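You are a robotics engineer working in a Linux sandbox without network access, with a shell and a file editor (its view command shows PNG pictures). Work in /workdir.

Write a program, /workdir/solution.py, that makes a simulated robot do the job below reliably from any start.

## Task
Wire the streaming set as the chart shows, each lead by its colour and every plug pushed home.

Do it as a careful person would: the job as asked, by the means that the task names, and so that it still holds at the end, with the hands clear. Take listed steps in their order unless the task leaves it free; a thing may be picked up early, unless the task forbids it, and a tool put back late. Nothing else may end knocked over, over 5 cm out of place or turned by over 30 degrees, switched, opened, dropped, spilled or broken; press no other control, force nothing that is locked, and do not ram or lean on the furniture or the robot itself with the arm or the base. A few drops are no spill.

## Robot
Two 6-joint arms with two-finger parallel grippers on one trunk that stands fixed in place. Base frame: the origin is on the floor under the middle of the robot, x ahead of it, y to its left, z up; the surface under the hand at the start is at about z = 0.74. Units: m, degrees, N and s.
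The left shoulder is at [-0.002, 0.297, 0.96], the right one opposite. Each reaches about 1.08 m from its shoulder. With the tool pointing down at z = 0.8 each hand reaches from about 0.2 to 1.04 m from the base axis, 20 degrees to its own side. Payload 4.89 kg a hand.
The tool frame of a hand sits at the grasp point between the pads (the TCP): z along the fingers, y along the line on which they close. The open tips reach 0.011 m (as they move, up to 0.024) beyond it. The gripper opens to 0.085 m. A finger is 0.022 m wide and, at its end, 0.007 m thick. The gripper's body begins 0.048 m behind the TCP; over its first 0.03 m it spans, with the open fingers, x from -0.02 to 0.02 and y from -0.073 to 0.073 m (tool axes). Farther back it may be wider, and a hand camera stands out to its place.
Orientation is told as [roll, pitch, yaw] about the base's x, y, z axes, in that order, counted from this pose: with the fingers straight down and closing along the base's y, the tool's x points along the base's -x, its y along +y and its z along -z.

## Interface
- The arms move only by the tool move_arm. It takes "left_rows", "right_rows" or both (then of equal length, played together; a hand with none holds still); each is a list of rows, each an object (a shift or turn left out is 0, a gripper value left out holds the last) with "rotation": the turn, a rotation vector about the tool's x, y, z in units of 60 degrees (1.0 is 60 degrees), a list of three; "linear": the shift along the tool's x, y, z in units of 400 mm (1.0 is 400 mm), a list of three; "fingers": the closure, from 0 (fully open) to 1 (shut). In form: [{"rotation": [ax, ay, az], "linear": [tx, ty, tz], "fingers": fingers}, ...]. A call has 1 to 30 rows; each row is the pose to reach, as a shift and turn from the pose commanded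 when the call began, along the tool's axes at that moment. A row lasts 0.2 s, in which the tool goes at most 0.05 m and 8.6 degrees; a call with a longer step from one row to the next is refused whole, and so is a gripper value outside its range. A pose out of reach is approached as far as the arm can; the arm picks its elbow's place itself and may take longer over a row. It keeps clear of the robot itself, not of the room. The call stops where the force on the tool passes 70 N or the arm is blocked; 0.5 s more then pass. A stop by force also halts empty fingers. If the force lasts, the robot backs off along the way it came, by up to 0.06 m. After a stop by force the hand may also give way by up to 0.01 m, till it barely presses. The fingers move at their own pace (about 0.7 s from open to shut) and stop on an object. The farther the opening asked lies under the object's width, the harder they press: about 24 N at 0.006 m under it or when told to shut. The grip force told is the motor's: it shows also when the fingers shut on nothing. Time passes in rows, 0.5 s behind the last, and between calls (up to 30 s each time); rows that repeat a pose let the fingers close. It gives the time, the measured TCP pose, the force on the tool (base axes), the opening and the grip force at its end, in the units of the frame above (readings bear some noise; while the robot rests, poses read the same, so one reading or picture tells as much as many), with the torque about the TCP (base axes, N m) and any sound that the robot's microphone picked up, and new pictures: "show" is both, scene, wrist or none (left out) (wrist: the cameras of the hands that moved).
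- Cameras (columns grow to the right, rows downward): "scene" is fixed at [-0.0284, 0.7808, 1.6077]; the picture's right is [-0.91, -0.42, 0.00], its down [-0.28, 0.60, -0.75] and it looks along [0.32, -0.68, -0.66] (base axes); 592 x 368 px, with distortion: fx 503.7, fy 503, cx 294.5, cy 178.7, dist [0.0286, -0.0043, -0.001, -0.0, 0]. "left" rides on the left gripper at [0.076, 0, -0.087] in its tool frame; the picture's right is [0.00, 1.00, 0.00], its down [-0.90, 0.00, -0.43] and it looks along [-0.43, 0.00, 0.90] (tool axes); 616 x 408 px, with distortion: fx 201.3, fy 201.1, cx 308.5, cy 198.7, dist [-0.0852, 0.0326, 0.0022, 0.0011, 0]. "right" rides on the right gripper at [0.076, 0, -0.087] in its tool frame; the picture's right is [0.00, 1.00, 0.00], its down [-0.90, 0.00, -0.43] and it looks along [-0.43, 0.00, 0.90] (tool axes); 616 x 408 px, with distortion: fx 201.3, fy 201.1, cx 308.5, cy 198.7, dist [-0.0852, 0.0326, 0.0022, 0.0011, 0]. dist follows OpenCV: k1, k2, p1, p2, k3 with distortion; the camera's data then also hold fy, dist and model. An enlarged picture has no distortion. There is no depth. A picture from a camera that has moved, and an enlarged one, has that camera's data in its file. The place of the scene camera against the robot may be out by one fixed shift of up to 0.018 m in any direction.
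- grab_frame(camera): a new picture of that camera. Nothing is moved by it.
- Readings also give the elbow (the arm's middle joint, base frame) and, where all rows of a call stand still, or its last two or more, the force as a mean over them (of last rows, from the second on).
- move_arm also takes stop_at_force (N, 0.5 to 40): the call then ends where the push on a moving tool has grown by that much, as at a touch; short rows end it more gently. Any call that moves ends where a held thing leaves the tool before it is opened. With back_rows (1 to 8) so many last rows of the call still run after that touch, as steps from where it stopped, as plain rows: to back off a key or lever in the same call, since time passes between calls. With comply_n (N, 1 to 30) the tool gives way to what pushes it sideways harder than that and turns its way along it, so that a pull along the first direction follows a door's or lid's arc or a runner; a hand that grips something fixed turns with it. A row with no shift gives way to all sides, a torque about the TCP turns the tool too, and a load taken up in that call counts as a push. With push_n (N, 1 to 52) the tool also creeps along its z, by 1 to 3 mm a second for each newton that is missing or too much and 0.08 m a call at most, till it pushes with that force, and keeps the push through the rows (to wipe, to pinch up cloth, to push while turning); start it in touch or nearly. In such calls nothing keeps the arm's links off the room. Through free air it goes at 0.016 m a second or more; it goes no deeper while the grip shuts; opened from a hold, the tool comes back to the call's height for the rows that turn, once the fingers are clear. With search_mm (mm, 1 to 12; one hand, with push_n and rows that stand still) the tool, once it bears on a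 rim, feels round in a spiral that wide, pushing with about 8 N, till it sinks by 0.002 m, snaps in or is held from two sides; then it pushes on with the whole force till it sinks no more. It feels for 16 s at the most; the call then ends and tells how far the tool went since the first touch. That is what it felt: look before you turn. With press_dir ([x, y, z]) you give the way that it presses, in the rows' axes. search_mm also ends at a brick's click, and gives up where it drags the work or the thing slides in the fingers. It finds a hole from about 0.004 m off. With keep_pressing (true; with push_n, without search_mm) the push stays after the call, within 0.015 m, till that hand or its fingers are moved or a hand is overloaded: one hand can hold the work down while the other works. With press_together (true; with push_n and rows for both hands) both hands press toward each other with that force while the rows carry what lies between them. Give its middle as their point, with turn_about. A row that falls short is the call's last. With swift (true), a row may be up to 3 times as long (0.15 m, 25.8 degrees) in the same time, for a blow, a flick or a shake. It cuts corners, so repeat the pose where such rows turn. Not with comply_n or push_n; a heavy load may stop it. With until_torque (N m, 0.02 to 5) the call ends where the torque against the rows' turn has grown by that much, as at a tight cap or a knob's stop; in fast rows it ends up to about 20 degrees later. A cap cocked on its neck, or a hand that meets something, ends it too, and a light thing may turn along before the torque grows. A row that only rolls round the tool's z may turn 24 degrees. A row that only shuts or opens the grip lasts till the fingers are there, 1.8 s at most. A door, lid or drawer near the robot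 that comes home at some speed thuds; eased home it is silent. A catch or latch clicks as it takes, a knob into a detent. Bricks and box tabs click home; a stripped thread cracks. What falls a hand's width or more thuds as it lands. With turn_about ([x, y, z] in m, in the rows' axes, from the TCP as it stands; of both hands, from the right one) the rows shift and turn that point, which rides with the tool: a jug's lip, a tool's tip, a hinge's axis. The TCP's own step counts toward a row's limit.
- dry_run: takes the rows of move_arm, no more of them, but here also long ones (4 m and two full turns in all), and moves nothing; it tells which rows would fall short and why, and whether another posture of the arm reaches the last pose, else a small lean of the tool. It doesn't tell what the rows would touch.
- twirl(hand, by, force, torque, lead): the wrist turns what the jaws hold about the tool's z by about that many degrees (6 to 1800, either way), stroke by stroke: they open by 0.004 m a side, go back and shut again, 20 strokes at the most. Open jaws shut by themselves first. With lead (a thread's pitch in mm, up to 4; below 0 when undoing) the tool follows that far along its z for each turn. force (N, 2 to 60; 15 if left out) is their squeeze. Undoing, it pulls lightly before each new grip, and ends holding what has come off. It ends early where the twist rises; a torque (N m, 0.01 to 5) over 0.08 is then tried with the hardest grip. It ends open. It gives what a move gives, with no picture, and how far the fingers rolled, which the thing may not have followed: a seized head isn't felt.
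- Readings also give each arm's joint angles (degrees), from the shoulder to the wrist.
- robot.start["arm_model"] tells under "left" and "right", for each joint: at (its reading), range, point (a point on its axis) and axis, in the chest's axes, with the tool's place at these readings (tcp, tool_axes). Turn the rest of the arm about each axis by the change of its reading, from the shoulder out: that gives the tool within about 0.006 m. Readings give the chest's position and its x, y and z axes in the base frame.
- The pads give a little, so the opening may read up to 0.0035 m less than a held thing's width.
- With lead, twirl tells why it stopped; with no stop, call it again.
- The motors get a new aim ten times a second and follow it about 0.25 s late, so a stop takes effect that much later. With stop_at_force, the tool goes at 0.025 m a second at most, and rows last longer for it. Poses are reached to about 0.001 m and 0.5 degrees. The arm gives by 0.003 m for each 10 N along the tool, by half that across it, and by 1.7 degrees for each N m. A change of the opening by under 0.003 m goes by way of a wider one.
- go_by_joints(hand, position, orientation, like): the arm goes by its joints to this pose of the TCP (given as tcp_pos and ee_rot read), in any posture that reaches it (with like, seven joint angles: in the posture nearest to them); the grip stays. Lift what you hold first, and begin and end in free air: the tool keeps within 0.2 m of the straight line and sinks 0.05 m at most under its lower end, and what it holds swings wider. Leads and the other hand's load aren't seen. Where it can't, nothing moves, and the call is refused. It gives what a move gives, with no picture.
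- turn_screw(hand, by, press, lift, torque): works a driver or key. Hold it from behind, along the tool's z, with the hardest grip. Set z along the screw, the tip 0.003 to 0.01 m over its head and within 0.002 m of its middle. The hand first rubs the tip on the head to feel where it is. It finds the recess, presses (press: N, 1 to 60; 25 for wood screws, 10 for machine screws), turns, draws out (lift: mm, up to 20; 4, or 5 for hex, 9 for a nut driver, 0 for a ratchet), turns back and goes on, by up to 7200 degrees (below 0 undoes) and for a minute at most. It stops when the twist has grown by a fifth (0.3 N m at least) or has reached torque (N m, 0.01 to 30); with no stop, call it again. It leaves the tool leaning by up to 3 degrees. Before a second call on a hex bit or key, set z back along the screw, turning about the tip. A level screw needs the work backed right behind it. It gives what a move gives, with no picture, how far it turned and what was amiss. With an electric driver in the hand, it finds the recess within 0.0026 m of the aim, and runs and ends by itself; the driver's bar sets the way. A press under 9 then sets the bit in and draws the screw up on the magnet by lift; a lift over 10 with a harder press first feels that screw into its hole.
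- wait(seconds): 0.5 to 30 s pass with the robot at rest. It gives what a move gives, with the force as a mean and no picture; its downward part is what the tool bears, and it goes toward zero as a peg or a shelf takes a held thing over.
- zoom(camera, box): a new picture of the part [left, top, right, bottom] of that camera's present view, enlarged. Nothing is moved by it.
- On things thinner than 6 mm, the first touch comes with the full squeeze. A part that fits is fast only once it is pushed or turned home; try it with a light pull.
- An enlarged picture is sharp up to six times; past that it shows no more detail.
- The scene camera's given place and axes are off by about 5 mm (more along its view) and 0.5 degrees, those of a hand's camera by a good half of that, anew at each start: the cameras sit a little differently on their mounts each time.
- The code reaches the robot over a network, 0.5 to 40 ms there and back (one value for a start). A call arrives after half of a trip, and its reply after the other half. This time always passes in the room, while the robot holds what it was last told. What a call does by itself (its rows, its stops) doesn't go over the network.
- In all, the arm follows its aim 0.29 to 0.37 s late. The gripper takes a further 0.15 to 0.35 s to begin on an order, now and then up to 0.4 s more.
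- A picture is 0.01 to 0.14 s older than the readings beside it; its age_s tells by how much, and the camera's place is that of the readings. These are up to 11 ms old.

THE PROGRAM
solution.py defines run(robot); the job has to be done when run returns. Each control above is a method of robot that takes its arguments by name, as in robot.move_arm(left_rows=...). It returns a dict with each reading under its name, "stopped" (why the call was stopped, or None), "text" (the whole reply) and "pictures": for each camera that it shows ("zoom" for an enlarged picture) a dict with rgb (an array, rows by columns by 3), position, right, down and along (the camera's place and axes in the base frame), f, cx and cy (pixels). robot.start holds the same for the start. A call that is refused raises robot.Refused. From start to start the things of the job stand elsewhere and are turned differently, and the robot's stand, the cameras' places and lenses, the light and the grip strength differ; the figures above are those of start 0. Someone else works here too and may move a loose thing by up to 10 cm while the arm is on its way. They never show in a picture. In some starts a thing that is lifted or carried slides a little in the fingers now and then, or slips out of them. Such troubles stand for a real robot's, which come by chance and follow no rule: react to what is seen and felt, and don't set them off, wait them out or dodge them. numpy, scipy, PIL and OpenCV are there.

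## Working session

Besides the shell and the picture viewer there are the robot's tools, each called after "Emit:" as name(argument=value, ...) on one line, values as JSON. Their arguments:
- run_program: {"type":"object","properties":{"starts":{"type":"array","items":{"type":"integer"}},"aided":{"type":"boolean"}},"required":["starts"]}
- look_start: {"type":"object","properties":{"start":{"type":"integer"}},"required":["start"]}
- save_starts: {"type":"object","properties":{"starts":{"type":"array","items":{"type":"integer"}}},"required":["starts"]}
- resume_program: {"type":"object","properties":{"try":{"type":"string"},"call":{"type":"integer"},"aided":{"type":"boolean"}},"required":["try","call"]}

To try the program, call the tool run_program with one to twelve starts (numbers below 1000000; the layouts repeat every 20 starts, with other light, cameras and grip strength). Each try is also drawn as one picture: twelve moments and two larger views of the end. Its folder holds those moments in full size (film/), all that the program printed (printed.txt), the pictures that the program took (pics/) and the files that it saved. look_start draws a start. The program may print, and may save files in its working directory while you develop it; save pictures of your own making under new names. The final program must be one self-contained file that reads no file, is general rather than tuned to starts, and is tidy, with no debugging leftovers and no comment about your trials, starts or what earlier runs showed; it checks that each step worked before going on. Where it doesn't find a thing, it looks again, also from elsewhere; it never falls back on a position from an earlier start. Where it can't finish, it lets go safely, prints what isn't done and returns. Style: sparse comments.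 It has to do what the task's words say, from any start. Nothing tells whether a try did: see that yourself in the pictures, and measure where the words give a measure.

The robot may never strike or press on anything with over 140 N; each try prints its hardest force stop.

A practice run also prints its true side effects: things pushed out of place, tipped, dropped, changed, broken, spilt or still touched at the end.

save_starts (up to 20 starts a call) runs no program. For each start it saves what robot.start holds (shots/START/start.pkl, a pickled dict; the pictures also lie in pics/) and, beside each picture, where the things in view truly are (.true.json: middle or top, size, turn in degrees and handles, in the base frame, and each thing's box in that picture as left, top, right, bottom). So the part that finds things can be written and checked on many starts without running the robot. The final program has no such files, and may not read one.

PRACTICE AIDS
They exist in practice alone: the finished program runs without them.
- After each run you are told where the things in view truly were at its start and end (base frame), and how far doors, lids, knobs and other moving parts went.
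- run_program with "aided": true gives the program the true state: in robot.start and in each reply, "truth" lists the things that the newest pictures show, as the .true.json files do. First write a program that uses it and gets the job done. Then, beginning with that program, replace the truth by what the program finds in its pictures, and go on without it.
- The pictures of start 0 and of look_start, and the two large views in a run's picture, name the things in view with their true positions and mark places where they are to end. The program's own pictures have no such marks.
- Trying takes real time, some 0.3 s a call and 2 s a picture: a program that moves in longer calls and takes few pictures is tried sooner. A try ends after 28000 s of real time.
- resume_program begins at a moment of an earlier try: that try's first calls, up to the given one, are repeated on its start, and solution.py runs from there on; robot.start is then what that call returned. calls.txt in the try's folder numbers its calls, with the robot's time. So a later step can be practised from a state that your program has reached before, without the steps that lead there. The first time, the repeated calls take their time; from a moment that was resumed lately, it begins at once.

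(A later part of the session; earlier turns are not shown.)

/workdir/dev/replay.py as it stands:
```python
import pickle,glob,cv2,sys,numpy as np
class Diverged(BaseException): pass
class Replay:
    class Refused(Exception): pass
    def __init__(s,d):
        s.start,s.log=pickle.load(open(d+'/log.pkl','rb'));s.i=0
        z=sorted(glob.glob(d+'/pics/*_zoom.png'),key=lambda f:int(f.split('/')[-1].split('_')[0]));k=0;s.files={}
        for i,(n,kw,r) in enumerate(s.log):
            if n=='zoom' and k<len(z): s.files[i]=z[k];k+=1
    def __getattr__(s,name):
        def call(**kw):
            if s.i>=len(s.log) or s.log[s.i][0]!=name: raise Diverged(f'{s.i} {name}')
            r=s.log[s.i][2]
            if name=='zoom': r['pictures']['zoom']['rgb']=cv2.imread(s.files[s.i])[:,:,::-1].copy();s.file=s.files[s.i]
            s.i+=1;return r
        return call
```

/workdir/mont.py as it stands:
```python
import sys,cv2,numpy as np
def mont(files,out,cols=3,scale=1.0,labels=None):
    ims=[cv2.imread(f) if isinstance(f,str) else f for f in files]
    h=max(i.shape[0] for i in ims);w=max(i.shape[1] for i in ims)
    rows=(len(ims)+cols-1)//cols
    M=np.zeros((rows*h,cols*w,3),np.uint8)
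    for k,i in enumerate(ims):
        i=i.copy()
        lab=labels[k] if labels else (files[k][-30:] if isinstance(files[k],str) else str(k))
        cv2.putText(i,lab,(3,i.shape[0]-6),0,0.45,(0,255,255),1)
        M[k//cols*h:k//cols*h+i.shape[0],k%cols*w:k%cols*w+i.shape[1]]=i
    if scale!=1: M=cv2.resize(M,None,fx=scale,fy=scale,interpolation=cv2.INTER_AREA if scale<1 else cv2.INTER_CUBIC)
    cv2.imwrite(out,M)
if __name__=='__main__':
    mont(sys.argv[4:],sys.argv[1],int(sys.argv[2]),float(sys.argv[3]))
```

```bash
cd /workdir; grep -v "seen\|option" runs/009_start7/debug.txt | cut -c1-190
```

```text
   [zoom 1 call 4 t=None]
   [zoom 2 call 5 t=None]
row match 6.833439
   [zoom 3 call 7 t=None]
   [zoom 4 call 9 t=None]
   [zoom 5 call 11 t=None]
   [zoom 6 call 13 t=None]
   [call 14 stopped=None ["right hand out of reach, approached as far as the arm can: row 4 (row 4: the arm would meet the robot's body; short by 0.008 m and 9.0 degrees)"]]
   [zoom 7 call 15 t=None]
calibrated right 20 0.09 [-0.0017 -0.003   0.0017 -0.001  -0.0006 -0.003 ] [ 0.4702 -0.1143  0.7403] 0.04 [ 0.2284  0.1483  0.0691  0.023  -0.0231 -0.0691 -0.1482 -0.2282]
   [zoom 8 call 18 t=None]
   [zoom 9 call 20 t=None]
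   [zoom 10 call 22 t=None]
   [zoom 11 call 24 t=None]
   [zoom 12 call 26 t=None]
calibrated left 19 0.1 [ 0.0014  0.0001 -0.0033  0.003  -0.0023  0.0016] [ 0.4706 -0.1153  0.7396] 0.03 [ 0.2281  0.1481  0.0691  0.0231 -0.0229 -0.0688 -0.1478 -0.229 ]
   [zoom 13 call 28 t=None]
chart votes {('red', 'green', 'green', 'red', 'yellow', 'blue', 'blue', 'yellow'): 64}
chart, left to right: red, green, green, red, yellow, blue, blue, yellow
   [zoom 14 call 30 t=None]
   [zoom 15 call 31 t=None]
next: red 0 left
   [zoom 16 call 33 t=None]
   sighted [-0.0315  0.1615] 89 1.25
   grasp Grasp(cost=0.63, tilt=-21, slide=0, height=np.float64(0.008525726940451306))
   gripped 0.0178 [ 0.0034  0.     -0.0249] [ 0.0008 -0.0004  0.0001  0.4045 -0.1071  0.    ] [-0.19 -0.08  0.63]
   lifted 0.0177 [ 0.5 -1.1 -0.8]
   carried 0.0171 [ 0.16 -0.23 -0.33] None
   [zoom 17 call 40 t=None]
   held [ 0.0034  0.     -0.0249] (array([ 0.00368688,  0.        , -0.02486663]), 0.0)
   error [-0.0006 -0.0002  0.0002  0.1661  0.      0.    ]
   entered True [-0.0007 -0.0004 -0.0005 -0.2339  0.1     0.    ] [-1.   0.1  1.7]
   pushed False [-0.0017 -0.0004 -0.0005 -0.2339 -0.7     0.    ] [-16.72  -0.89   6.72]
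   pushed True [-0.0001 -0.0004 -0.0002 -0.2339 -0.7     0.    ] [-15.79  -1.04   6.37]
red plug is home in socket 1 67.4
   [zoom 18 call 49 t=None]
   [zoom 19 call 50 t=None]
next: red 3 left
   [zoom 20 call 52 t=None]
   sighted [-0.0755 -0.0978] -69 1.25
   grasp Grasp(cost=0.0, tilt=0, slide=0, height=0.0047)
   gripped 0.0162 [ 0.0017  0.     -0.0233] [ 0.0008 -0.0011  0.0021  0.1661 -0.      0.1   ] [0.16 0.09 0.13]
   lifted 0.0162 [-0.2 -0.1 -0.4]
   carried 0.0162 [ 0.19 -0.42 -0.42] None
   [zoom 21 call 59 t=None]
   held [ 0.0017  0.     -0.0233] (array([ 0.00007631,  0.        , -0.02329034]), 0.0)
   error [-0.0002  0.0002  0.0003  0.0661  0.4     0.    ]
   entered True [ 0.0001  0.0001 -0.0003  0.0656 -0.1     0.3   ] [0.2 0.2 0.5]
   pushed True [-0.0001  0.0008  0.0002 -0.3321 -0.5    -0.2   ] [-13.36  -2.63   4.32]
red plug is home in socket 4 92.6
   [zoom 22 call 67 t=None]
   [zoom 23 call 68 t=None]
next: blue 6 left
   [zoom 24 call 70 t=None]
   sighted [-0.0796 -0.176 ] -84 1.28
   grasp Grasp(cost=0.0, tilt=0, slide=0, height=0.002)
   gripped 0.0158 [ 0.0036  0.     -0.0177] [ 0.      0.0006 -0.0008 -0.3339 -0.      0.2   ] [-0.13 -0.05  0.22]
   lifted 0.0158 [ 0.  -0.2  0.2]
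   carried 0.0158 [ 0.11  0.17 -0.48] None
   [zoom 25 call 77 t=None]
   held [ 0.0036  0.     -0.0177] (array([ 0.00299735,  0.        , -0.01769062]), 0.0)
   error [-0.0007  0.0001  0.0004  0.2666 -0.1    -0.3   ]
   entered True [ 0.0004  0.0003 -0.0004 -0.2332  0.2     0.2   ] [-0.7  1.5  0.8]
   pushed True [-0.0002  0.0003  0.0002 -0.036  -0.3     0.4   ] [-11.93   3.28   3.07]
blue plug is home in socket 7 118.3
   [zoom 26 call 85 t=None]
   [zoom 27 call 86 t=None]
next: blue 5 left
   [zoom 28 call 88 t=None]
   sighted [-0.1211  0.1827] 80 1.12
   grasp Grasp(cost=0.6309999999999999, tilt=0, slide=-0.038, height=0.0047)
   [call 91 stopped=stopped in row 5 (left hand): the force on the tool changed by as much as was asked; the commanded pose now lies on the row's line, as far along as the tool got []]
   touched at [-0.0056 -0.038   0.0108 -0.1339 -0.      0.2   ] [0.3, 0.7, 0.9]
blue plug: the fingers met something
   [zoom 29 call 95 t=None]
   [zoom 30 call 96 t=None]
next: blue 5 right
   [zoom 31 call 99 t=None]
   sighted [-0.1213  0.1782] 83 1.16
   grasp Grasp(cost=0.5453333333333333, tilt=0, slide=-0.026, height=0.0047)
   [call 102 stopped=stopped in row 6 (right hand): the force on the tool changed by as much as was asked; the commanded pose now lies on the row's line, as far along as the tool got []]
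   touched at [-0.0028 -0.0252  0.0054  0.2661  0.2     0.    ] [-0.6, 0.4, -0.9]
blue plug: the fingers met something
   [zoom 32 call 106 t=None]
   [zoom 33 call 107 t=None]
next: blue 5 right
   [zoom 34 call 109 t=None]
   sighted [-0.1211  0.177 ] 83 1.17
   grasp Grasp(cost=0.7036666666666667, tilt=0, slide=-0.026, height=0.0047)
   [call 112 stopped=stopped in row 6 (right hand): the force on the tool changed by as much as was asked; the commanded pose now lies on the row's line, as far along as the tool got []]
   touched at [-0.0037 -0.0258  0.0049 -0.1421 -0.2    -0.3   ] [1.2, -0.1, 0.5]
blue plug: the fingers met something
   [zoom 35 call 116 t=None]
   [zoom 36 call 117 t=None]
next: blue 5 left
   [zoom 37 call 120 t=None]
   sighted [-0.1211  0.1774] 83 1.15
   grasp Grasp(cost=0.537, tilt=0, slide=-0.026, height=0.0047)
   [call 123 stopped=stopped in row 5 (left hand): the force on the tool changed by as much as was asked; the commanded pose now lies on the row's line, as far along as the tool got []]
   touched at [-0.0025 -0.0261  0.0036 -0.0432 -0.      0.1   ] [-0.2, -0.5, -0.3]
blue plug: the fingers met something
   [zoom 38 call 127 t=None]
   [zoom 39 call 128 t=None]
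next: yellow 7 left
   [zoom 40 call 130 t=None]
   sighted [-0.1205 -0.275 ] -85 1.26
   grasp Grasp(cost=0.0, tilt=0, slide=0, height=0.002)
   gripped 0.0161 [ 0.0023  0.     -0.0179] [-0.0009 -0.0008 -0.0006 -0.1346 -0.1     0.4   ] [ 0.08 -0.18  0.15]
   lifted 0.0161 [ 0.5 -0.3 -0.1]
   carried 0.0161 [ 0.56 -0.23 -0.33] None
   [zoom 41 call 137 t=None]
   held [ 0.0023  0.     -0.0179] (array([ 0.00123846,  0.        , -0.01789325]), 0.0)
   error [-0.0006 -0.001  -0.0002  0.2665 -0.1    -0.2   ]
   entered True [-0.0001  0.0009 -0.      0.0682  0.3     0.4   ] [-2.1  4.8 -3.1]
   pushed True [-0.0004  0.0013  0.0002 -0.0353 -0.2     0.4   ] [-13.78   5.99   1.97]
yellow plug is home in socket 8 206.5
   [zoom 42 call 145 t=None]
   [zoom 43 call 146 t=None]
next: yellow 4 left
   [zoom 44 call 148 t=None]
   sighted [-0.142  0.115] 92 1.14
   grasp Grasp(cost=2.0, tilt=0, slide=0, height=0.0047)
   gripped 0.0166 [ 0.0023  0.     -0.0205] [-0.0004  0.0006 -0.0007 -0.3332  0.2     0.2   ] [-0.34  0.04  2.56]
   lifted 0.0166 [-0.8  0.5  0.2]
   [call 154 stopped=stopped in row 13 (left hand): the force on the tool passed its limit at 79 N (the readings are from after the stop); the commanded pose is now the measured one []]
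   carried 0.0221 [ 4.2 30.2 -1.9] stopped in row 13 (left hand): the force on the tool passed its limit at 79 N (the readings are from after the stop); the commanded pose is now the measure
yellow plug: the plug slipped
   [call 157 stopped=stopped in row 4 (left hand): the force on the tool passed its limit at 96 N (the readings are from after the stop); the commanded pose is now the measured one []]
   [zoom 45 call 158 t=None]
   [zoom 46 call 159 t=None]
next: yellow 4 left
   [zoom 47 call 161 t=None]
   sighted [-0.092   0.0297] 47 1.02
   grasp Grasp(cost=2.0, tilt=0, slide=0, height=0.0047)
   gripped 0.0163 [ 0.003   0.     -0.0223] [-0.0007  0.0006  0.0011  0.1666 -0.1    -0.3   ] [ 0.3  -0.72  0.45]
   lifted 0.0163 [ 1.4 -0.7 -2.1]
   carried 0.0163 [-0.9   6.91  0.04] None
   [zoom 48 call 168 t=None]
   held [ 0.003   0.     -0.0223] (array([ 0.00514192,  0.        , -0.02229022]), 0.0)
   error [-0.0003  0.0007  0.0002 -0.1339  0.      0.3   ]
   entered True [-0.0017  0.0003 -0.0004  0.1666 -0.3    -0.1   ] [-7.7 15.2  2.1]
   pushed False [-0.0077  0.     -0.0019  0.0588 -2.1     0.1999] [-36.5   16.12   4.86]
   pushed False [-0.0063  0.0002 -0.002   0.0577 -2.4     0.1998] [-39.8   15.82   4.72]
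   pushed False [-0.0059  0.0003 -0.0021 -0.0429 -2.6     0.1998] [-41.53  15.59   4.73]
yellow plug: the plug did not snap in
   [call 176 stopped=stopped in row 6 (left hand): the force on the tool changed by as much as was asked; the commanded pose now lies on the row's line, as far along as the tool got []]
   [call 179 stopped=stopped in row 4 (left hand): the force on the tool passed its limit at 80 N (the readings are from after the stop); the commanded pose is now the measured one []]
   [zoom 49 call 180 t=None]
   [zoom 50 call 181 t=None]
next: yellow 4 right
   [call 182 stopped=stopped in row 3 (left hand): the force on the tool passed its limit at 89 N (the readings are from after the stop); the commanded pose is now the measured one []]
   [call 183 stopped=None ['right hand out of reach, approached as far as the arm can: row 7 (row 7: the arm would meet the other arm; short by 0.031 m and 2.0 degrees)']]
yellow plug: no way to the plug
   [call 186 stopped=None ['right hand out of reach, approached as far as the arm can: row 2 (row 2: the arm would meet the other arm; short by 0.031 m and 5.0 degrees)']]
   [zoom 51 call 187 t=None]
   [zoom 52 call 188 t=None]
next: yellow 4 right
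   [call 189 stopped=None ['right hand out of reach, approached as far as the arm can: row 1 (row 1: the arm would meet the other arm; short by 0.044 m and 3.0 degrees)']]
yellow plug: no way to the plug
   [call 192 stopped=None ['right hand out of reach, approached as far as the arm can: row 2 (row 2: the arm would meet the other arm; short by 0.03 m and 5.0 degrees)']]
   [zoom 53 call 193 t=None]
   [zoom 54 call 194 t=None]
next: yellow 4 left
   [zoom 55 call 197 t=None]
   sighted [-0.0962  0.0219] 41 1.07
   grasp Grasp(cost=0.621, tilt=0, slide=0.008, height=0.0047)
   gripped 0.016 [ 0.004   0.     -0.0209] [-0.0009 -0.0003 -0.0002 -0.0427 -0.3    -0.1   ] [ 0.2  -0.44  0.14]
   lifted 0.016 [ 1.   0.1 -0.7]
   carried 0.016 [-1.58  8.62  0.68] None
   [zoom 56 call 204 t=None]
   held [ 0.004   0.     -0.0209] (array([ 0.00604647,  0.        , -0.02093284]), 0.0)
   error [-0.0006  0.001  -0.0001  0.1658 -0.1     0.2   ]
   entered True [-0.003   0.0008  0.0002 -0.0339 -0.5     0.    ] [-10.6   9.4   2.3]
   pushed False [-0.0078  0.0007 -0.0013 -0.3339 -1.9     0.    ] [-33.62  13.     3.55]
   pushed False [-0.0066  0.0004 -0.0019 -0.2339 -2.3     0.    ] [-37.16  13.06   2.8 ]
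   pushed False [-0.0062  0.0004 -0.0019 -0.2339 -2.4     0.    ] [-39.43  13.4    1.92]
yellow plug: the plug did not snap in
   [call 212 stopped=stopped in row 7 (left hand): the force on the tool changed by as much as was asked; the commanded pose now lies on the row's line, as far along as the tool got []]
   [call 215 stopped=stopped in row 4 (left hand): the force on the tool passed its limit at 109 N (the readings are from after the stop); the commanded pose is now the measured one []]
   [zoom 57 call 216 t=None]
   [zoom 58 call 217 t=None]
next: yellow 4 left
   [zoom 59 call 219 t=None]
   sighted [-0.0497  0.0102] 29 1.3
   grasp Grasp(cost=0.32999999999999996, tilt=-11, slide=0, height=np.float64(0.005006988902907441))
   gripped 0.0165 [ 0.0025  0.     -0.0233] [ 0.0004  0.0004  0.0018  0.1054 -0.2038 -0.0999] [-0.84  0.16  1.69]
   lifted 0.0161 [-1.6 -2.9 -8.4]
   carried 0.0161 [ 0.38  2.78 -0.92] None
   [zoom 60 call 226 t=None]
   held [ 0.0025  0.     -0.0233] (array([-0.01481541,  0.        , -0.02326738]), 0.0)
   error [-0.0008 -0.0004  0.0001  0.3661  0.1     0.    ]
   [call 228 stopped=stopped in row 5 (left hand): the force on the tool changed by as much as was asked; the commanded pose now lies on the row's line, as far along as the tool got []]
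   entered False [-0.0076 -0.0006  0.0006 -0.1332 -0.4    -0.1   ] [-1.6  2.7  0.1]
yellow plug: the pin did not enter
   [call 231 stopped=stopped in row 2 (left hand): the force on the tool changed by as much as was asked; the commanded pose now lies on the row's line, as far along as the tool got []]
   [call 234 stopped=stopped in row 3 (left hand): the force on the tool passed its limit at 107 N (the readings are from after the stop); the commanded pose is now the measured one []]
   [zoom 61 call 235 t=None]
   [zoom 62 call 236 t=None]
HOME 4
   [call 237 stopped=stopped in row 3 (left hand): the force on the tool passed its limit at 105 N (the readings are from after the stop); the commanded pose is now the measured one ['heard:
```

View /workdir/runs/009_start7/film.png

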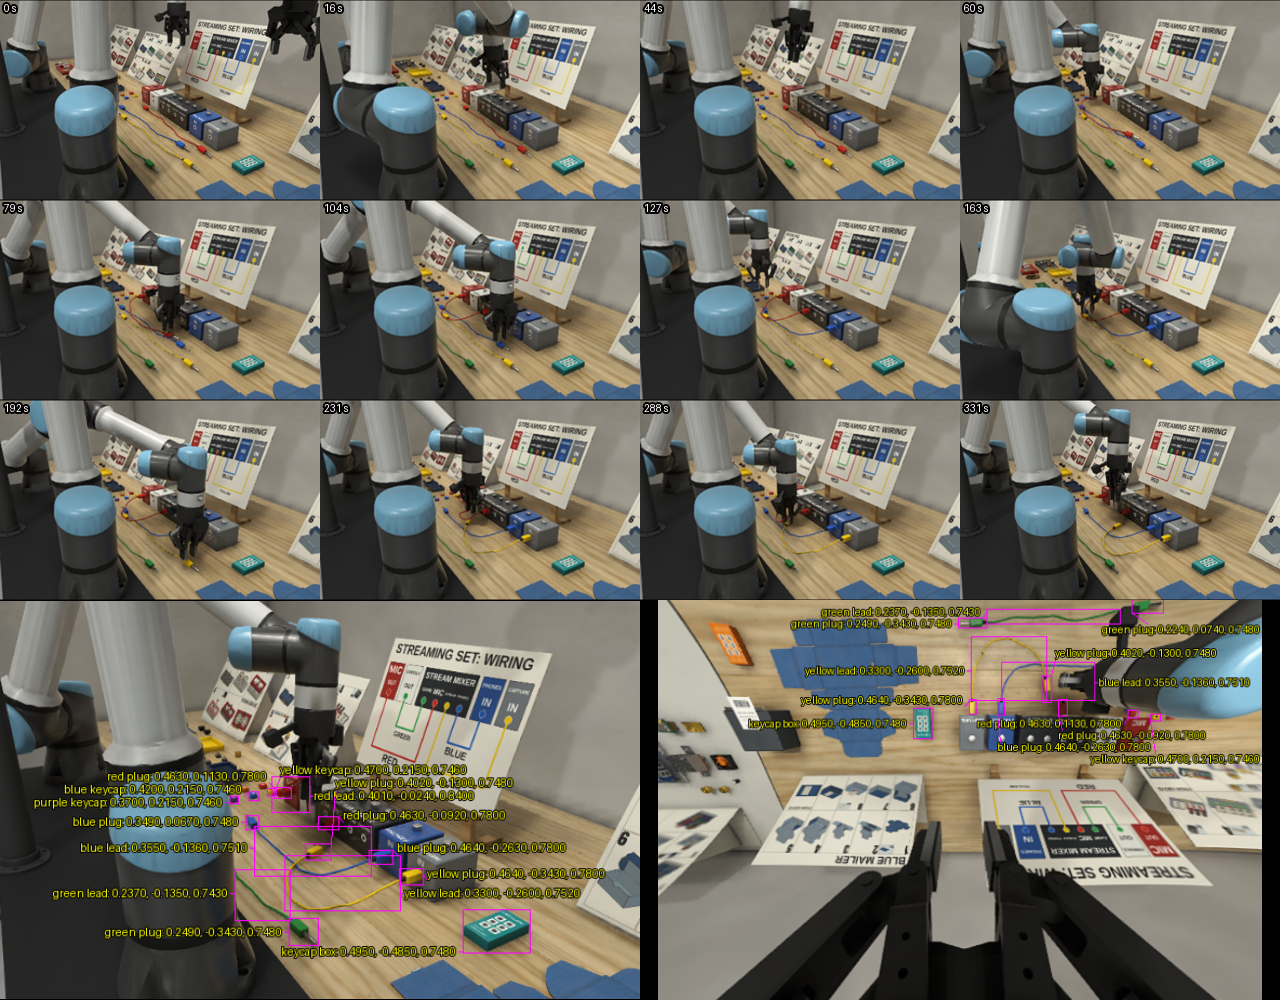

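```bash
cd /workdir && cat > zm.py <<'EOF'
import sys,glob
from mont import mont
d=sys.argv[1]
if not d.startswith('runs'): d='runs/'+d
z=sorted(glob.glob(d+'/pics/*_zoom.png'),key=lambda f:int(f.split('/')[-1].split('_')[0]))
idx=[int(a) for a in sys.argv[2:]]
mont([z[i-1] for i in idx],'v/a.png',3 if len(idx)>4 else 2,0.8 if len(idx)>4 else 1,labels=[str(i) for i in idx])
EOF
python3 zm.py 009_start7 26 27 28 31 42 43 44 45 46 47 48 60
```

```text
(no output)
```

View /workdir/v/a.png

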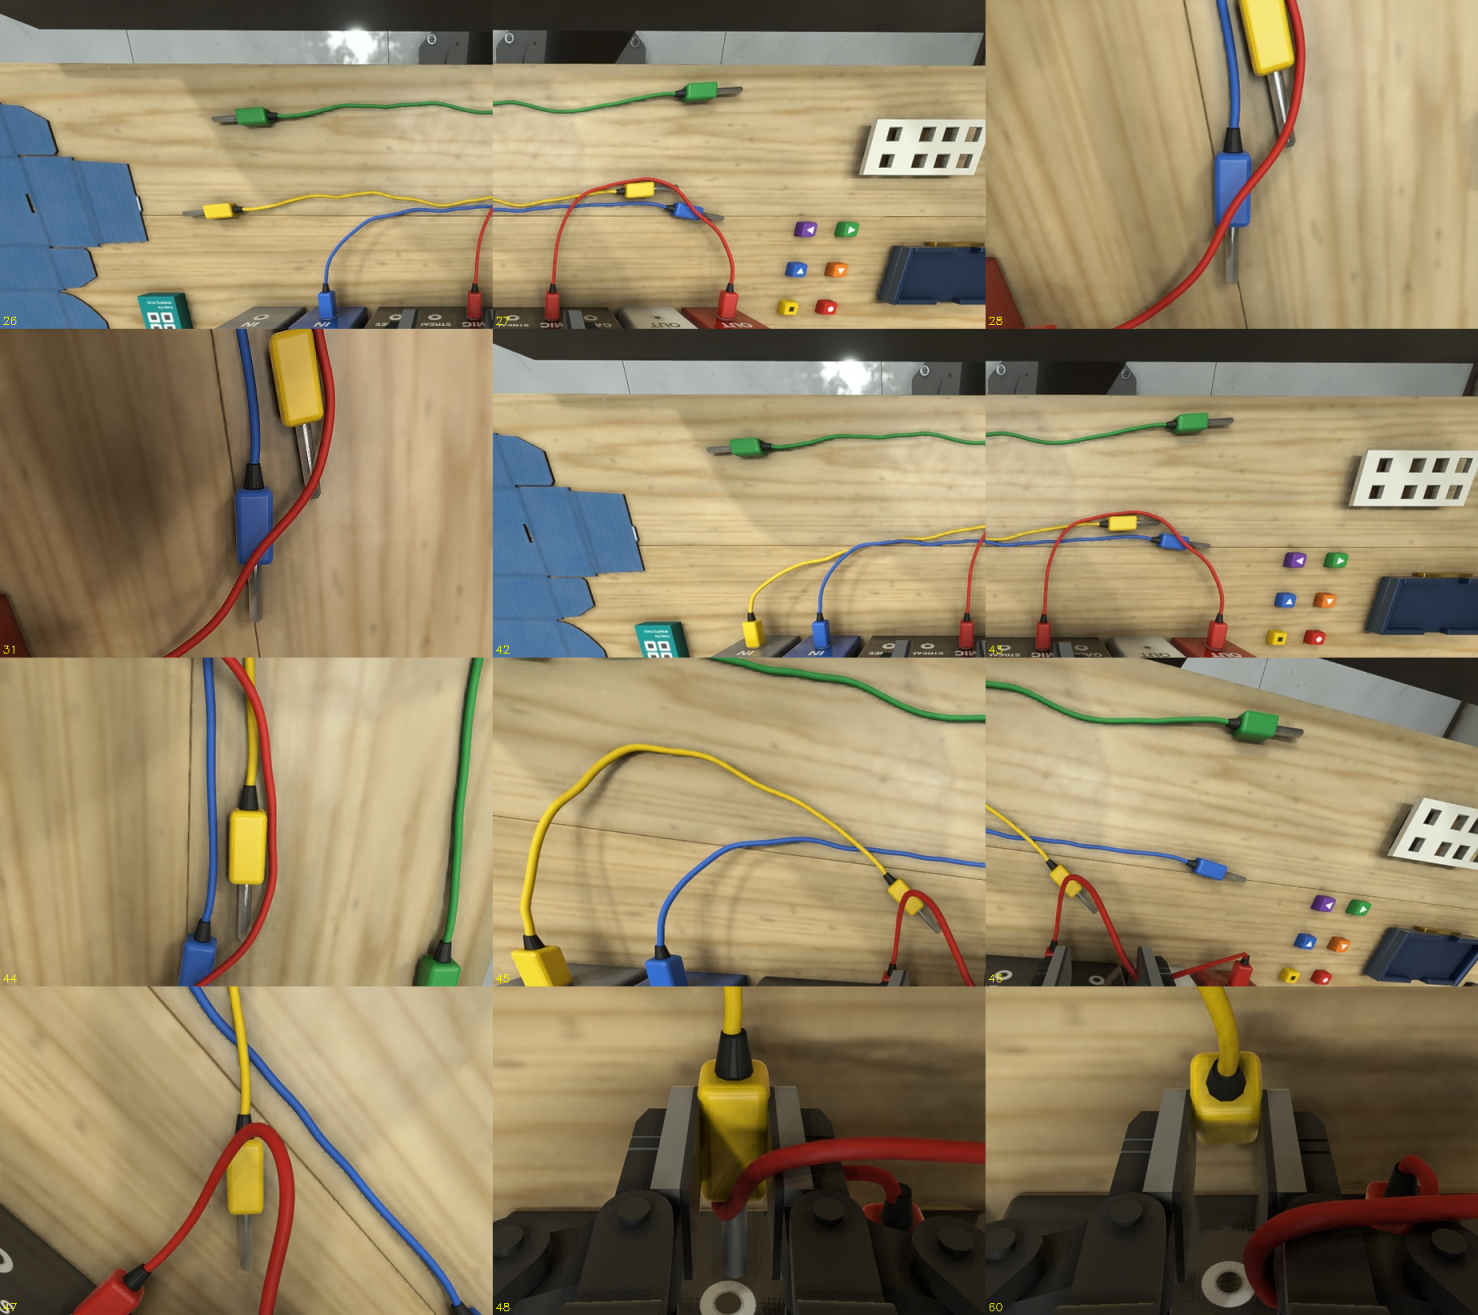

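```bash
cd /workdir && cat > brief.sh <<'EOF'
#!/bin/bash
grep -v "seen\|option\|chart\|row match\|error\|lifted" runs/$1/debug.txt | sed -e 's/ call [0-9]* t=None//' -e 's/np.float64//g' -e 's/stopped=stopped in//' -e 's/the force on the tool changed by as much as was asked.*/touch/' -e 's/(the readings.*//' | awk '/^ *\[zoom/{gsub(/[^0-9]/,"");z=z" "$0;next}{if(z){printf "{%s} ",z;z=""};print}' | cut -c1-${2:-130}
EOF
chmod +x brief.sh; ./brief.sh 009_start12 | grep -v "gripped\|grasp\|entered True\|pushed True"; ./brief.sh 009_start1 | tail -32
```

```text
{ 1 2 3 4 5 6 7} calibrated right 18 0.105 [ 0.0016  0.0032 -0.0015 -0.0021  0.      0.0019] [ 0.5695 -0.0653  0.74  ] -0.06 [ 0.2
{ 8 9 10 11 12} calibrated left 19 0.066 [-0.0009  0.0009  0.0012 -0.0051  0.0022 -0.0014] [ 0.5696 -0.064   0.7391] -0.04 [ 0.227
{ 13 14 15} next: red 0 left
{ 16}    sighted [-0.035   0.2245] 90 1.27
   carried 0.0167 [ 0.07  0.05 -0.6 ] None
{ 17}    held [ 0.0018  0.     -0.0231] (array([-0.00016377,  0.        , -0.02312277]), 0.0)
   [call 42  row 5 (left hand): touch
   entered False [-0.0072 -0.0004  0.0001 -0.0554 -0.7    -0.3   ] [-0.7 -0.2  1.3]
red plug: the pin did not enter
   [call 45  row 8 (left hand): touch
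{ 18 19} next: red 0 left
{ 20}    sighted [-0.0766  0.2326] 19 1.26
   carried 0.016 [ 0.23  0.04 -0.47] None
{ 21}    held [ 0.0036  0.     -0.0202] (array([ 0.00476112,  0.        , -0.02023792]), 0.0)
   [call 61  row 5 (left hand): touch
   entered False [-0.0045  0.0011 -0.0004 -0.159   0.      0.2   ] [-1.6 -0.2  1.3]
red plug: the pin did not enter
   [call 64  row 7 (left hand): touch
{ 22 23} next: blue 6 left
{ 24}    sighted [-0.0965 -0.2485] -89 1.31
   carried 0.016 [-0.03 -0.03 -0.37] None
{ 25}    held [ 0.0026  0.     -0.0194] (array([ 0.00237381,  0.        , -0.01935382]), 0.0)
blue plug is home in socket 7 122.9
{ 26 27} next: blue 5 left
{ 28}    sighted [-0.105   0.1465] 93 1.28
   carried 0.016 [ 0.02  0.03 -0.3 ] None
{ 29}    held [ 0.0034  0.     -0.0191] (array([ 0.0024241 ,  0.        , -0.01906183]), 0.0)
blue plug is home in socket 6 150.0
{ 30 31} next: red 0 left
{ 32}    sighted [-0.0887  0.2084] 52 1.32
   carried 0.0156 [ 0.3  -0.44 -0.43] None
{ 33}    held [ 0.0024  0.     -0.0179] (array([ 0.0008635 ,  0.        , -0.01785464]), 0.0)
red plug is home in socket 1 175.2
{ 34 35} next: red 3 left
{ 36}    sighted [-0.1052 -0.1042] -71 1.27
   carried 0.016 [ 0.34 -0.26 -0.24] None
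{ 37}    held [ 0.0032  0.     -0.0178] (array([ 0.00326322,  0.        , -0.01776389]), 0.0)
   [call 134  row 5 (left hand): touch
   entered False [-0.0051 -0.0005  0.0015 -0.0588 -0.1    -0.1   ] [-0.7 -0.4  1.1]
red plug: the pin did not enter
{ 38 39} next: red 3 left
{ 40}    sighted [-0.076   0.0239] -6 1.27
   carried 0.0163 [ 0.36 -0.08 -0.18] None
{ 41}    held [ 0.0028  0.     -0.0196] (array([ 0.00208233,  0.        , -0.01955466]), 0.0)
red plug is home in socket 4 224.8
{ 42 43} next: yellow 7 left
{ 44}    sighted [-0.1468 -0.225 ] -71 1.26
   carried 0.0159 [ 0.16  0.26 -0.08] None
{ 45}    held [ 0.0033  0.     -0.0177] (array([ 0.00231125,  0.        , -0.01765438]), 0.0)
yellow plug is home in socket 8 251.4
{ 46 47} next: yellow 4 left
{ 48}    sighted [-0.1615  0.0979] 84 1.14
   carried 0.0161 [ 0.28 36.42 -1.46] None
{ 49}    held [ 0.0024  0.     -0.0208] (array([ 0.0000055,  0.       , -0.0207678]), 0.0)
   [call 189  row 5 (left hand): touch
   entered False [-0.0051  0.0099 -0.0045  1.3174 -0.9003  1.4998] [-4.4 29.6  1.1]
yellow plug: the pin did not enter
   [call 192  row 6 (left hand): touch
{ 50 51} next: green 1 left
{ 52}    sighted [-0.2305  0.1965] 93 1.28
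   carried 0.0159 [ 0.3   0.02 -0.18] None
{ 53}    held [ 0.0042  0.     -0.0176] (array([ 0.00281876,  0.        , -0.01764114]), 0.0)
green plug is home in socket 2 306.8
{ 54 55} next: green 2 left
{ 56}    sighted [-0.2113 -0.1573] -102 1.33
   carried 0.0159 [ 0.12 -0.05 -0.28] None
{ 57}    held [ 0.0033  0.     -0.0189] (array([ 0.00251266,  0.        , -0.01894415]), 0.0)
green plug is home in socket 3 334.0
{ 58 59} next: yellow 4 left
{ 60}    sighted [-0.0886  0.0213] 43 0.88
   carried 0.0157 [-0.95 22.99 -1.09] None
{ 61}    held [ 0.0015  0.     -0.023 ] (array([ 0.00281938,  0.        , -0.02295255]), 0.0)
   [call 244  row 5 (left hand): touch
   entered False [-0.0052  0.0083 -0.0045  0.9284 -0.9001  0.7999] [-2.6 22.3 -0.5]
yellow plug: the pin did not enter
   [call 247  row 6 (left hand): touch
{ 62 63} next: yellow 4 left
{ 64}    sighted [-0.0532  0.0075] 21 1.27
   carried 0.0158 [ 2.24 14.49 -1.8 ] None
{ 65}    held [ 0.0037  0.     -0.0248] None
   [call 263  row 3 (left hand): touch
{ 66 67 68 69} HOME 7
   gripped 0.016 [ 0.0025  0.     -0.0215] [ 0.0019 -0.0001  0.0003 -0.0789 -0.3    -0.1   ] [ 0.51  0.45 -0.01]
   carried 0.016 [ 0.19  1.46 -0.48] None
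{ 37}    held [ 0.0025  0.     -0.0215] (array([-0.00022054,  0.        , -0.02149966]), 0.0)
   entered True [-0.     -0.0006 -0.001  -0.2794 -0.1     0.    ] [-1.8 -2.1 -2.4]
   pushed False [ 0.0004 -0.0008 -0.0005 -0.3822 -0.8     0.2   ] [-15.14  -1.92   1.93]
   pushed True [ 0.0026 -0.0007 -0.0002 -0.3822 -0.8     0.2   ] [-14.96  -0.8    2.13]
yellow plug is home in socket 5 203.2
{ 38 39} next: green 1 right
{ 40}    sighted [-0.1861  0.3045] 94 1.32
   grasp Grasp(cost=0.0, tilt=0, slide=0, height=0.002)
   gripped 0.0162 [ 0.0035  0.     -0.0186] [-0.0003 -0.0005  0.0001  0.022   0.2     0.4   ] [-0.06  0.17  0.14]
   carried 0.0162 [ 0.31  0.22 -0.1 ] None
{ 41}    held [ 0.0035  0.     -0.0186] (array([ 0.00197772,  0.        , -0.0186255 ]), 0.0)
   entered True [-0.     -0.0002 -0.0006  0.056   0.1     0.2   ] [-0.5 -2.7 -0.8]
   pushed True [ 0.0001  0.0001 -0.0008 -0.0444 -0.3     0.    ] [-13.29  -4.48   2.14]
green plug is home in socket 2 234.4
{ 42 43} next: green 2 right
{ 44}    sighted [-0.1215 -0.0991] -29 1.14
   grasp Grasp(cost=1.706, tilt=0, slide=-0.038, height=0.0047)
   gripped 0.0017 [ 0.0029  0.     -0.0218] [-0.0004 -0.0009  0.0006  0.1563  0.2     0.2   ] [-0.25  0.78  0.48]
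green plug: the fingers missed the plug
{ 45 46} next: green 2 right
{ 47}    sighted [-0.0894 -0.1187] -42 1.06
   grasp Grasp(cost=0.196, tilt=0, slide=-0.008, height=0.0047)
   gripped 0.016 [ 0.0028  0.     -0.0208] [ 0.0002 -0.0001 -0.0004 -0.0444 -0.      0.    ] [-0.35 -0.14 -0.14]
   carried 0.0166 [  1.01 -40.2   -1.35] None
{ 48}    held [ 0.0028  0.     -0.0208] (array([ 0.00526848,  0.        , -0.02082775]), 0.0)
   [call 182  row 4 (right hand): touch
   entered False [-0.0141 -0.0129 -0.003  -1.1136 -0.8006 -2.1998] [  0.3 -34.    0.9]
green plug: the pin did not enter
   [call 185  row 5 (right hand): touch
{ 49 50 51 52} HOME 7
```

```bash
cd /workdir && python3 zm.py 009_start12 16 17 21 33 37 41 46 47 48 49 60 65
```

```text
(no output)
```

View /workdir/v/a.png

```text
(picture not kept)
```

```bash
cd /workdir && python3 dev/held.py runs/009_start12 runs/009_start3 runs/009_start10 runs/009_start8| cut -c1-110
```

```text
runs/009_start12/pics/050_zoom.png red [  1.8   0.  -23.1] [  1.6   0.9 -22.9] ray([-0.00016377,  0.        , 
runs/009_start12/pics/073_zoom.png red [  3.6   0.  -20.2] [  1.6   0.7 -18.5] ray([ 0.00476112,  0.        , 
runs/009_start12/pics/096_zoom.png blue [  2.6   0.  -19.4] [  2.7  -0.1 -18.2] ray([ 0.00237381,  0.        ,
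runs/009_start12/pics/117_zoom.png blue [  3.4   0.  -19.1] [  2.6   0.1 -18.1] ray([ 0.0024241 ,  0.        ,
runs/009_start12/pics/137_zoom.png red [  2.4   0.  -17.9] [  1.1  -0.1 -16.9] ray([ 0.0008635 ,  0.        , 
runs/009_start12/pics/158_zoom.png red [  3.2   0.  -17.8] [  2.7  -0.  -16.5] ray([ 0.00326322,  0.        , 
runs/009_start12/pics/179_zoom.png red [  2.8   0.  -19.6] [  2.5   0.3 -18.6] ray([ 0.00208233,  0.        , 
runs/009_start12/pics/199_zoom.png yellow [  3.3   0.  -17.7] [  2.7  -0.3 -16.4] ray([ 0.00231125,  0.       
runs/009_start12/pics/219_zoom.png yellow [  2.4   0.  -20.8] [ -2.2   0.4 -19.8] (array([ 0.0000055,  0.     
runs/009_start12/pics/240_zoom.png green [  4.2   0.  -17.6] [  3.1  -0.3 -16.8] ray([ 0.00281876,  0.        
runs/009_start12/pics/259_zoom.png green [  3.3   0.  -18.9] [  3.3  -0.1 -17.6] ray([ 0.00251266,  0.        
runs/009_start12/pics/279_zoom.png yellow [  1.5   0.  -23. ] [  0.4   0.4 -21.8] ray([ 0.00281938,  0.       
runs/009_start12/pics/299_zoom.png yellow [  3.7   0.  -24.8] [ -1.6  -0.1 -36.5]    held [ 0.0037  0.     -0.
runs/009_start3/pics/051_zoom.png blue [  5.2   0.  -17.8] [  3.1   0.4 -16.9] ray([ 0.00346942,  0.        , 
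runs/009_start3/pics/073_zoom.png blue [  4.2   0.  -23.6] [  3.1   0.8 -23.1] ray([ 0.00295374,  0.        , 
runs/009_start3/pics/095_zoom.png yellow [  3.4   0.  -20.2] [  3.5   0.1 -19.2] ray([ 0.00284785,  0.        
runs/009_start3/pics/146_zoom.png yellow [  1.1   0.  -18.5] [ -0.1   0.1 -18.1] ray([-0.00077019,  0.        
runs/009_start3/pics/166_zoom.png red [  2.1   0.  -19.2] [  1.   -0.5 -19.2] ray([ 0.00036132,  0.        , -
runs/009_start3/pics/188_zoom.png red [  2.5   0.  -20.9] [ -6.3   0.2 -20.1] ray([-0.00707509,  0.        , -
runs/009_start3/pics/209_zoom.png red [  2.7   0.  -21.3] [  1.8  -0.6 -20.1] ray([ 0.00163916,  0.        , -
runs/009_start3/pics/233_zoom.png red [  2.    0.  -20.2] [  0.9  -0.2 -18.3] ray([ 0.00209403,  0.        , -
runs/009_start3/pics/258_zoom.png red [  3.4   0.  -21.1] [  2.2   0.3 -16.5] ray([ 0.00516488,  0.        , -
runs/009_start3/pics/278_zoom.png red [  3.9   0.  -21.4] [  2.9   0.1 -12.6] ray([ 0.01035211,  0.        , -
runs/009_start3/pics/301_zoom.png green [  3.1   0.  -20.1] [  2.9   0.1 -20. ] ray([ 0.00538946,  0.        ,
runs/009_start3/pics/323_zoom.png green [  3.    0.  -16.5] [  2.6   0.  -16.6] ray([ 0.00246622,  0.        ,
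runs/009_start10/pics/049_zoom.png blue [  2.8   0.  -18.9] [  2.7  -0.  -17.5] ray([ 0.00278137,  0.        ,
runs/009_start10/pics/071_zoom.png blue [  4.2   0.  -19.6] [  3.9   0.6 -17.1] ray([ 0.00472699,  0.        ,
runs/009_start10/pics/095_zoom.png red [  3.3   0.  -19.3] [  3.    0.  -18.1] ray([ 0.00358591,  0.        , 
runs/009_start10/pics/116_zoom.png red [  4.4   0.  -20.8] [  4.2  -0.5 -19.4] ray([ 0.0036247 ,  0.        , 
runs/009_start10/pics/137_zoom.png yellow [  2.7   0.  -17.9] [  1.3  -0.4 -16.5] ray([ 0.00167654,  0.       
runs/009_start10/pics/157_zoom.png yellow [  4.2   0.  -21.3] [ -7.3  -0.3 -20.1] ray([-0.00783656,  0.       
runs/009_start10/pics/182_zoom.png yellow [  2.7   0.  -18.5] [-1.7 -0.3 -3.9] ray([-0.00084145,  0.        , 
runs/009_start10/pics/204_zoom.png yellow [  2.3   0.  -21. ] [ 3.6 -0.4 -6.2] ray([ 0.01826004,  0.        , 
runs/009_start10/pics/228_zoom.png yellow [  3.1   0.  -19.6] [ 0.2  0.2 -4. ] ray([ 0.01265192,  0.        , 
runs/009_start10/pics/253_zoom.png yellow [  1.2   0.  -19.5] [ -0.9  -0.1 -10.3] ray([ 0.00134082,  0.       
runs/009_start10/pics/273_zoom.png yellow [  2.4   0.  -19.9] [ 1.8  0.3 -4.9] ray([ 0.00450252,  0.        , 
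runs/009_start10/pics/295_zoom.png yellow [  4.3   0.  -20.1] [ 4.  -0.3 -3.7] ray([ 0.00848074,  0.        , 
runs/009_start10/pics/318_zoom.png yellow [  3.1   0.  -18.2] [ 0.4  0.4 -9. ] ray([ 0.00217781,  0.        , 
runs/009_start10/pics/338_zoom.png green [  2.7   0.  -18.8] [  1.4   0.2 -19.4] ray([ 0.00059115,  0.        
runs/009_start8/pics/051_zoom.png blue [  4.1   0.  -18.3] [  2.4  -0.5 -17. ] ray([ 0.00665265,  0.        , 
runs/009_start8/pics/075_zoom.png blue [  4.4   0.  -20.1] [  4.3   0.5 -19.5] ray([ 0.0040206 ,  0.        , 
runs/009_start8/pics/097_zoom.png red [  1.4   0.  -19.5] [  1.5   0.2 -19.7] ray([ 0.00470243,  0.        , -
runs/009_start8/pics/121_zoom.png red [  4.2   0.  -20. ] [  3.   -0.5 -20.1] ray([ 0.00116488,  0.        , -
runs/009_start8/pics/142_zoom.png red [  3.1   0.  -19.5] [  3.5  -0.2 -19.3] ray([ 0.00157281,  0.        , -
runs/009_start8/pics/163_zoom.png yellow [  4.   0. -21.] [  3.1   0.3 -20.7] ray([ 0.00251857,  0.        , -
runs/009_start8/pics/263_zoom.png green [  1.5   0.  -21.4] [  1.5  -0.2 -20.3] ray([ 0.00141695,  0.        ,
```

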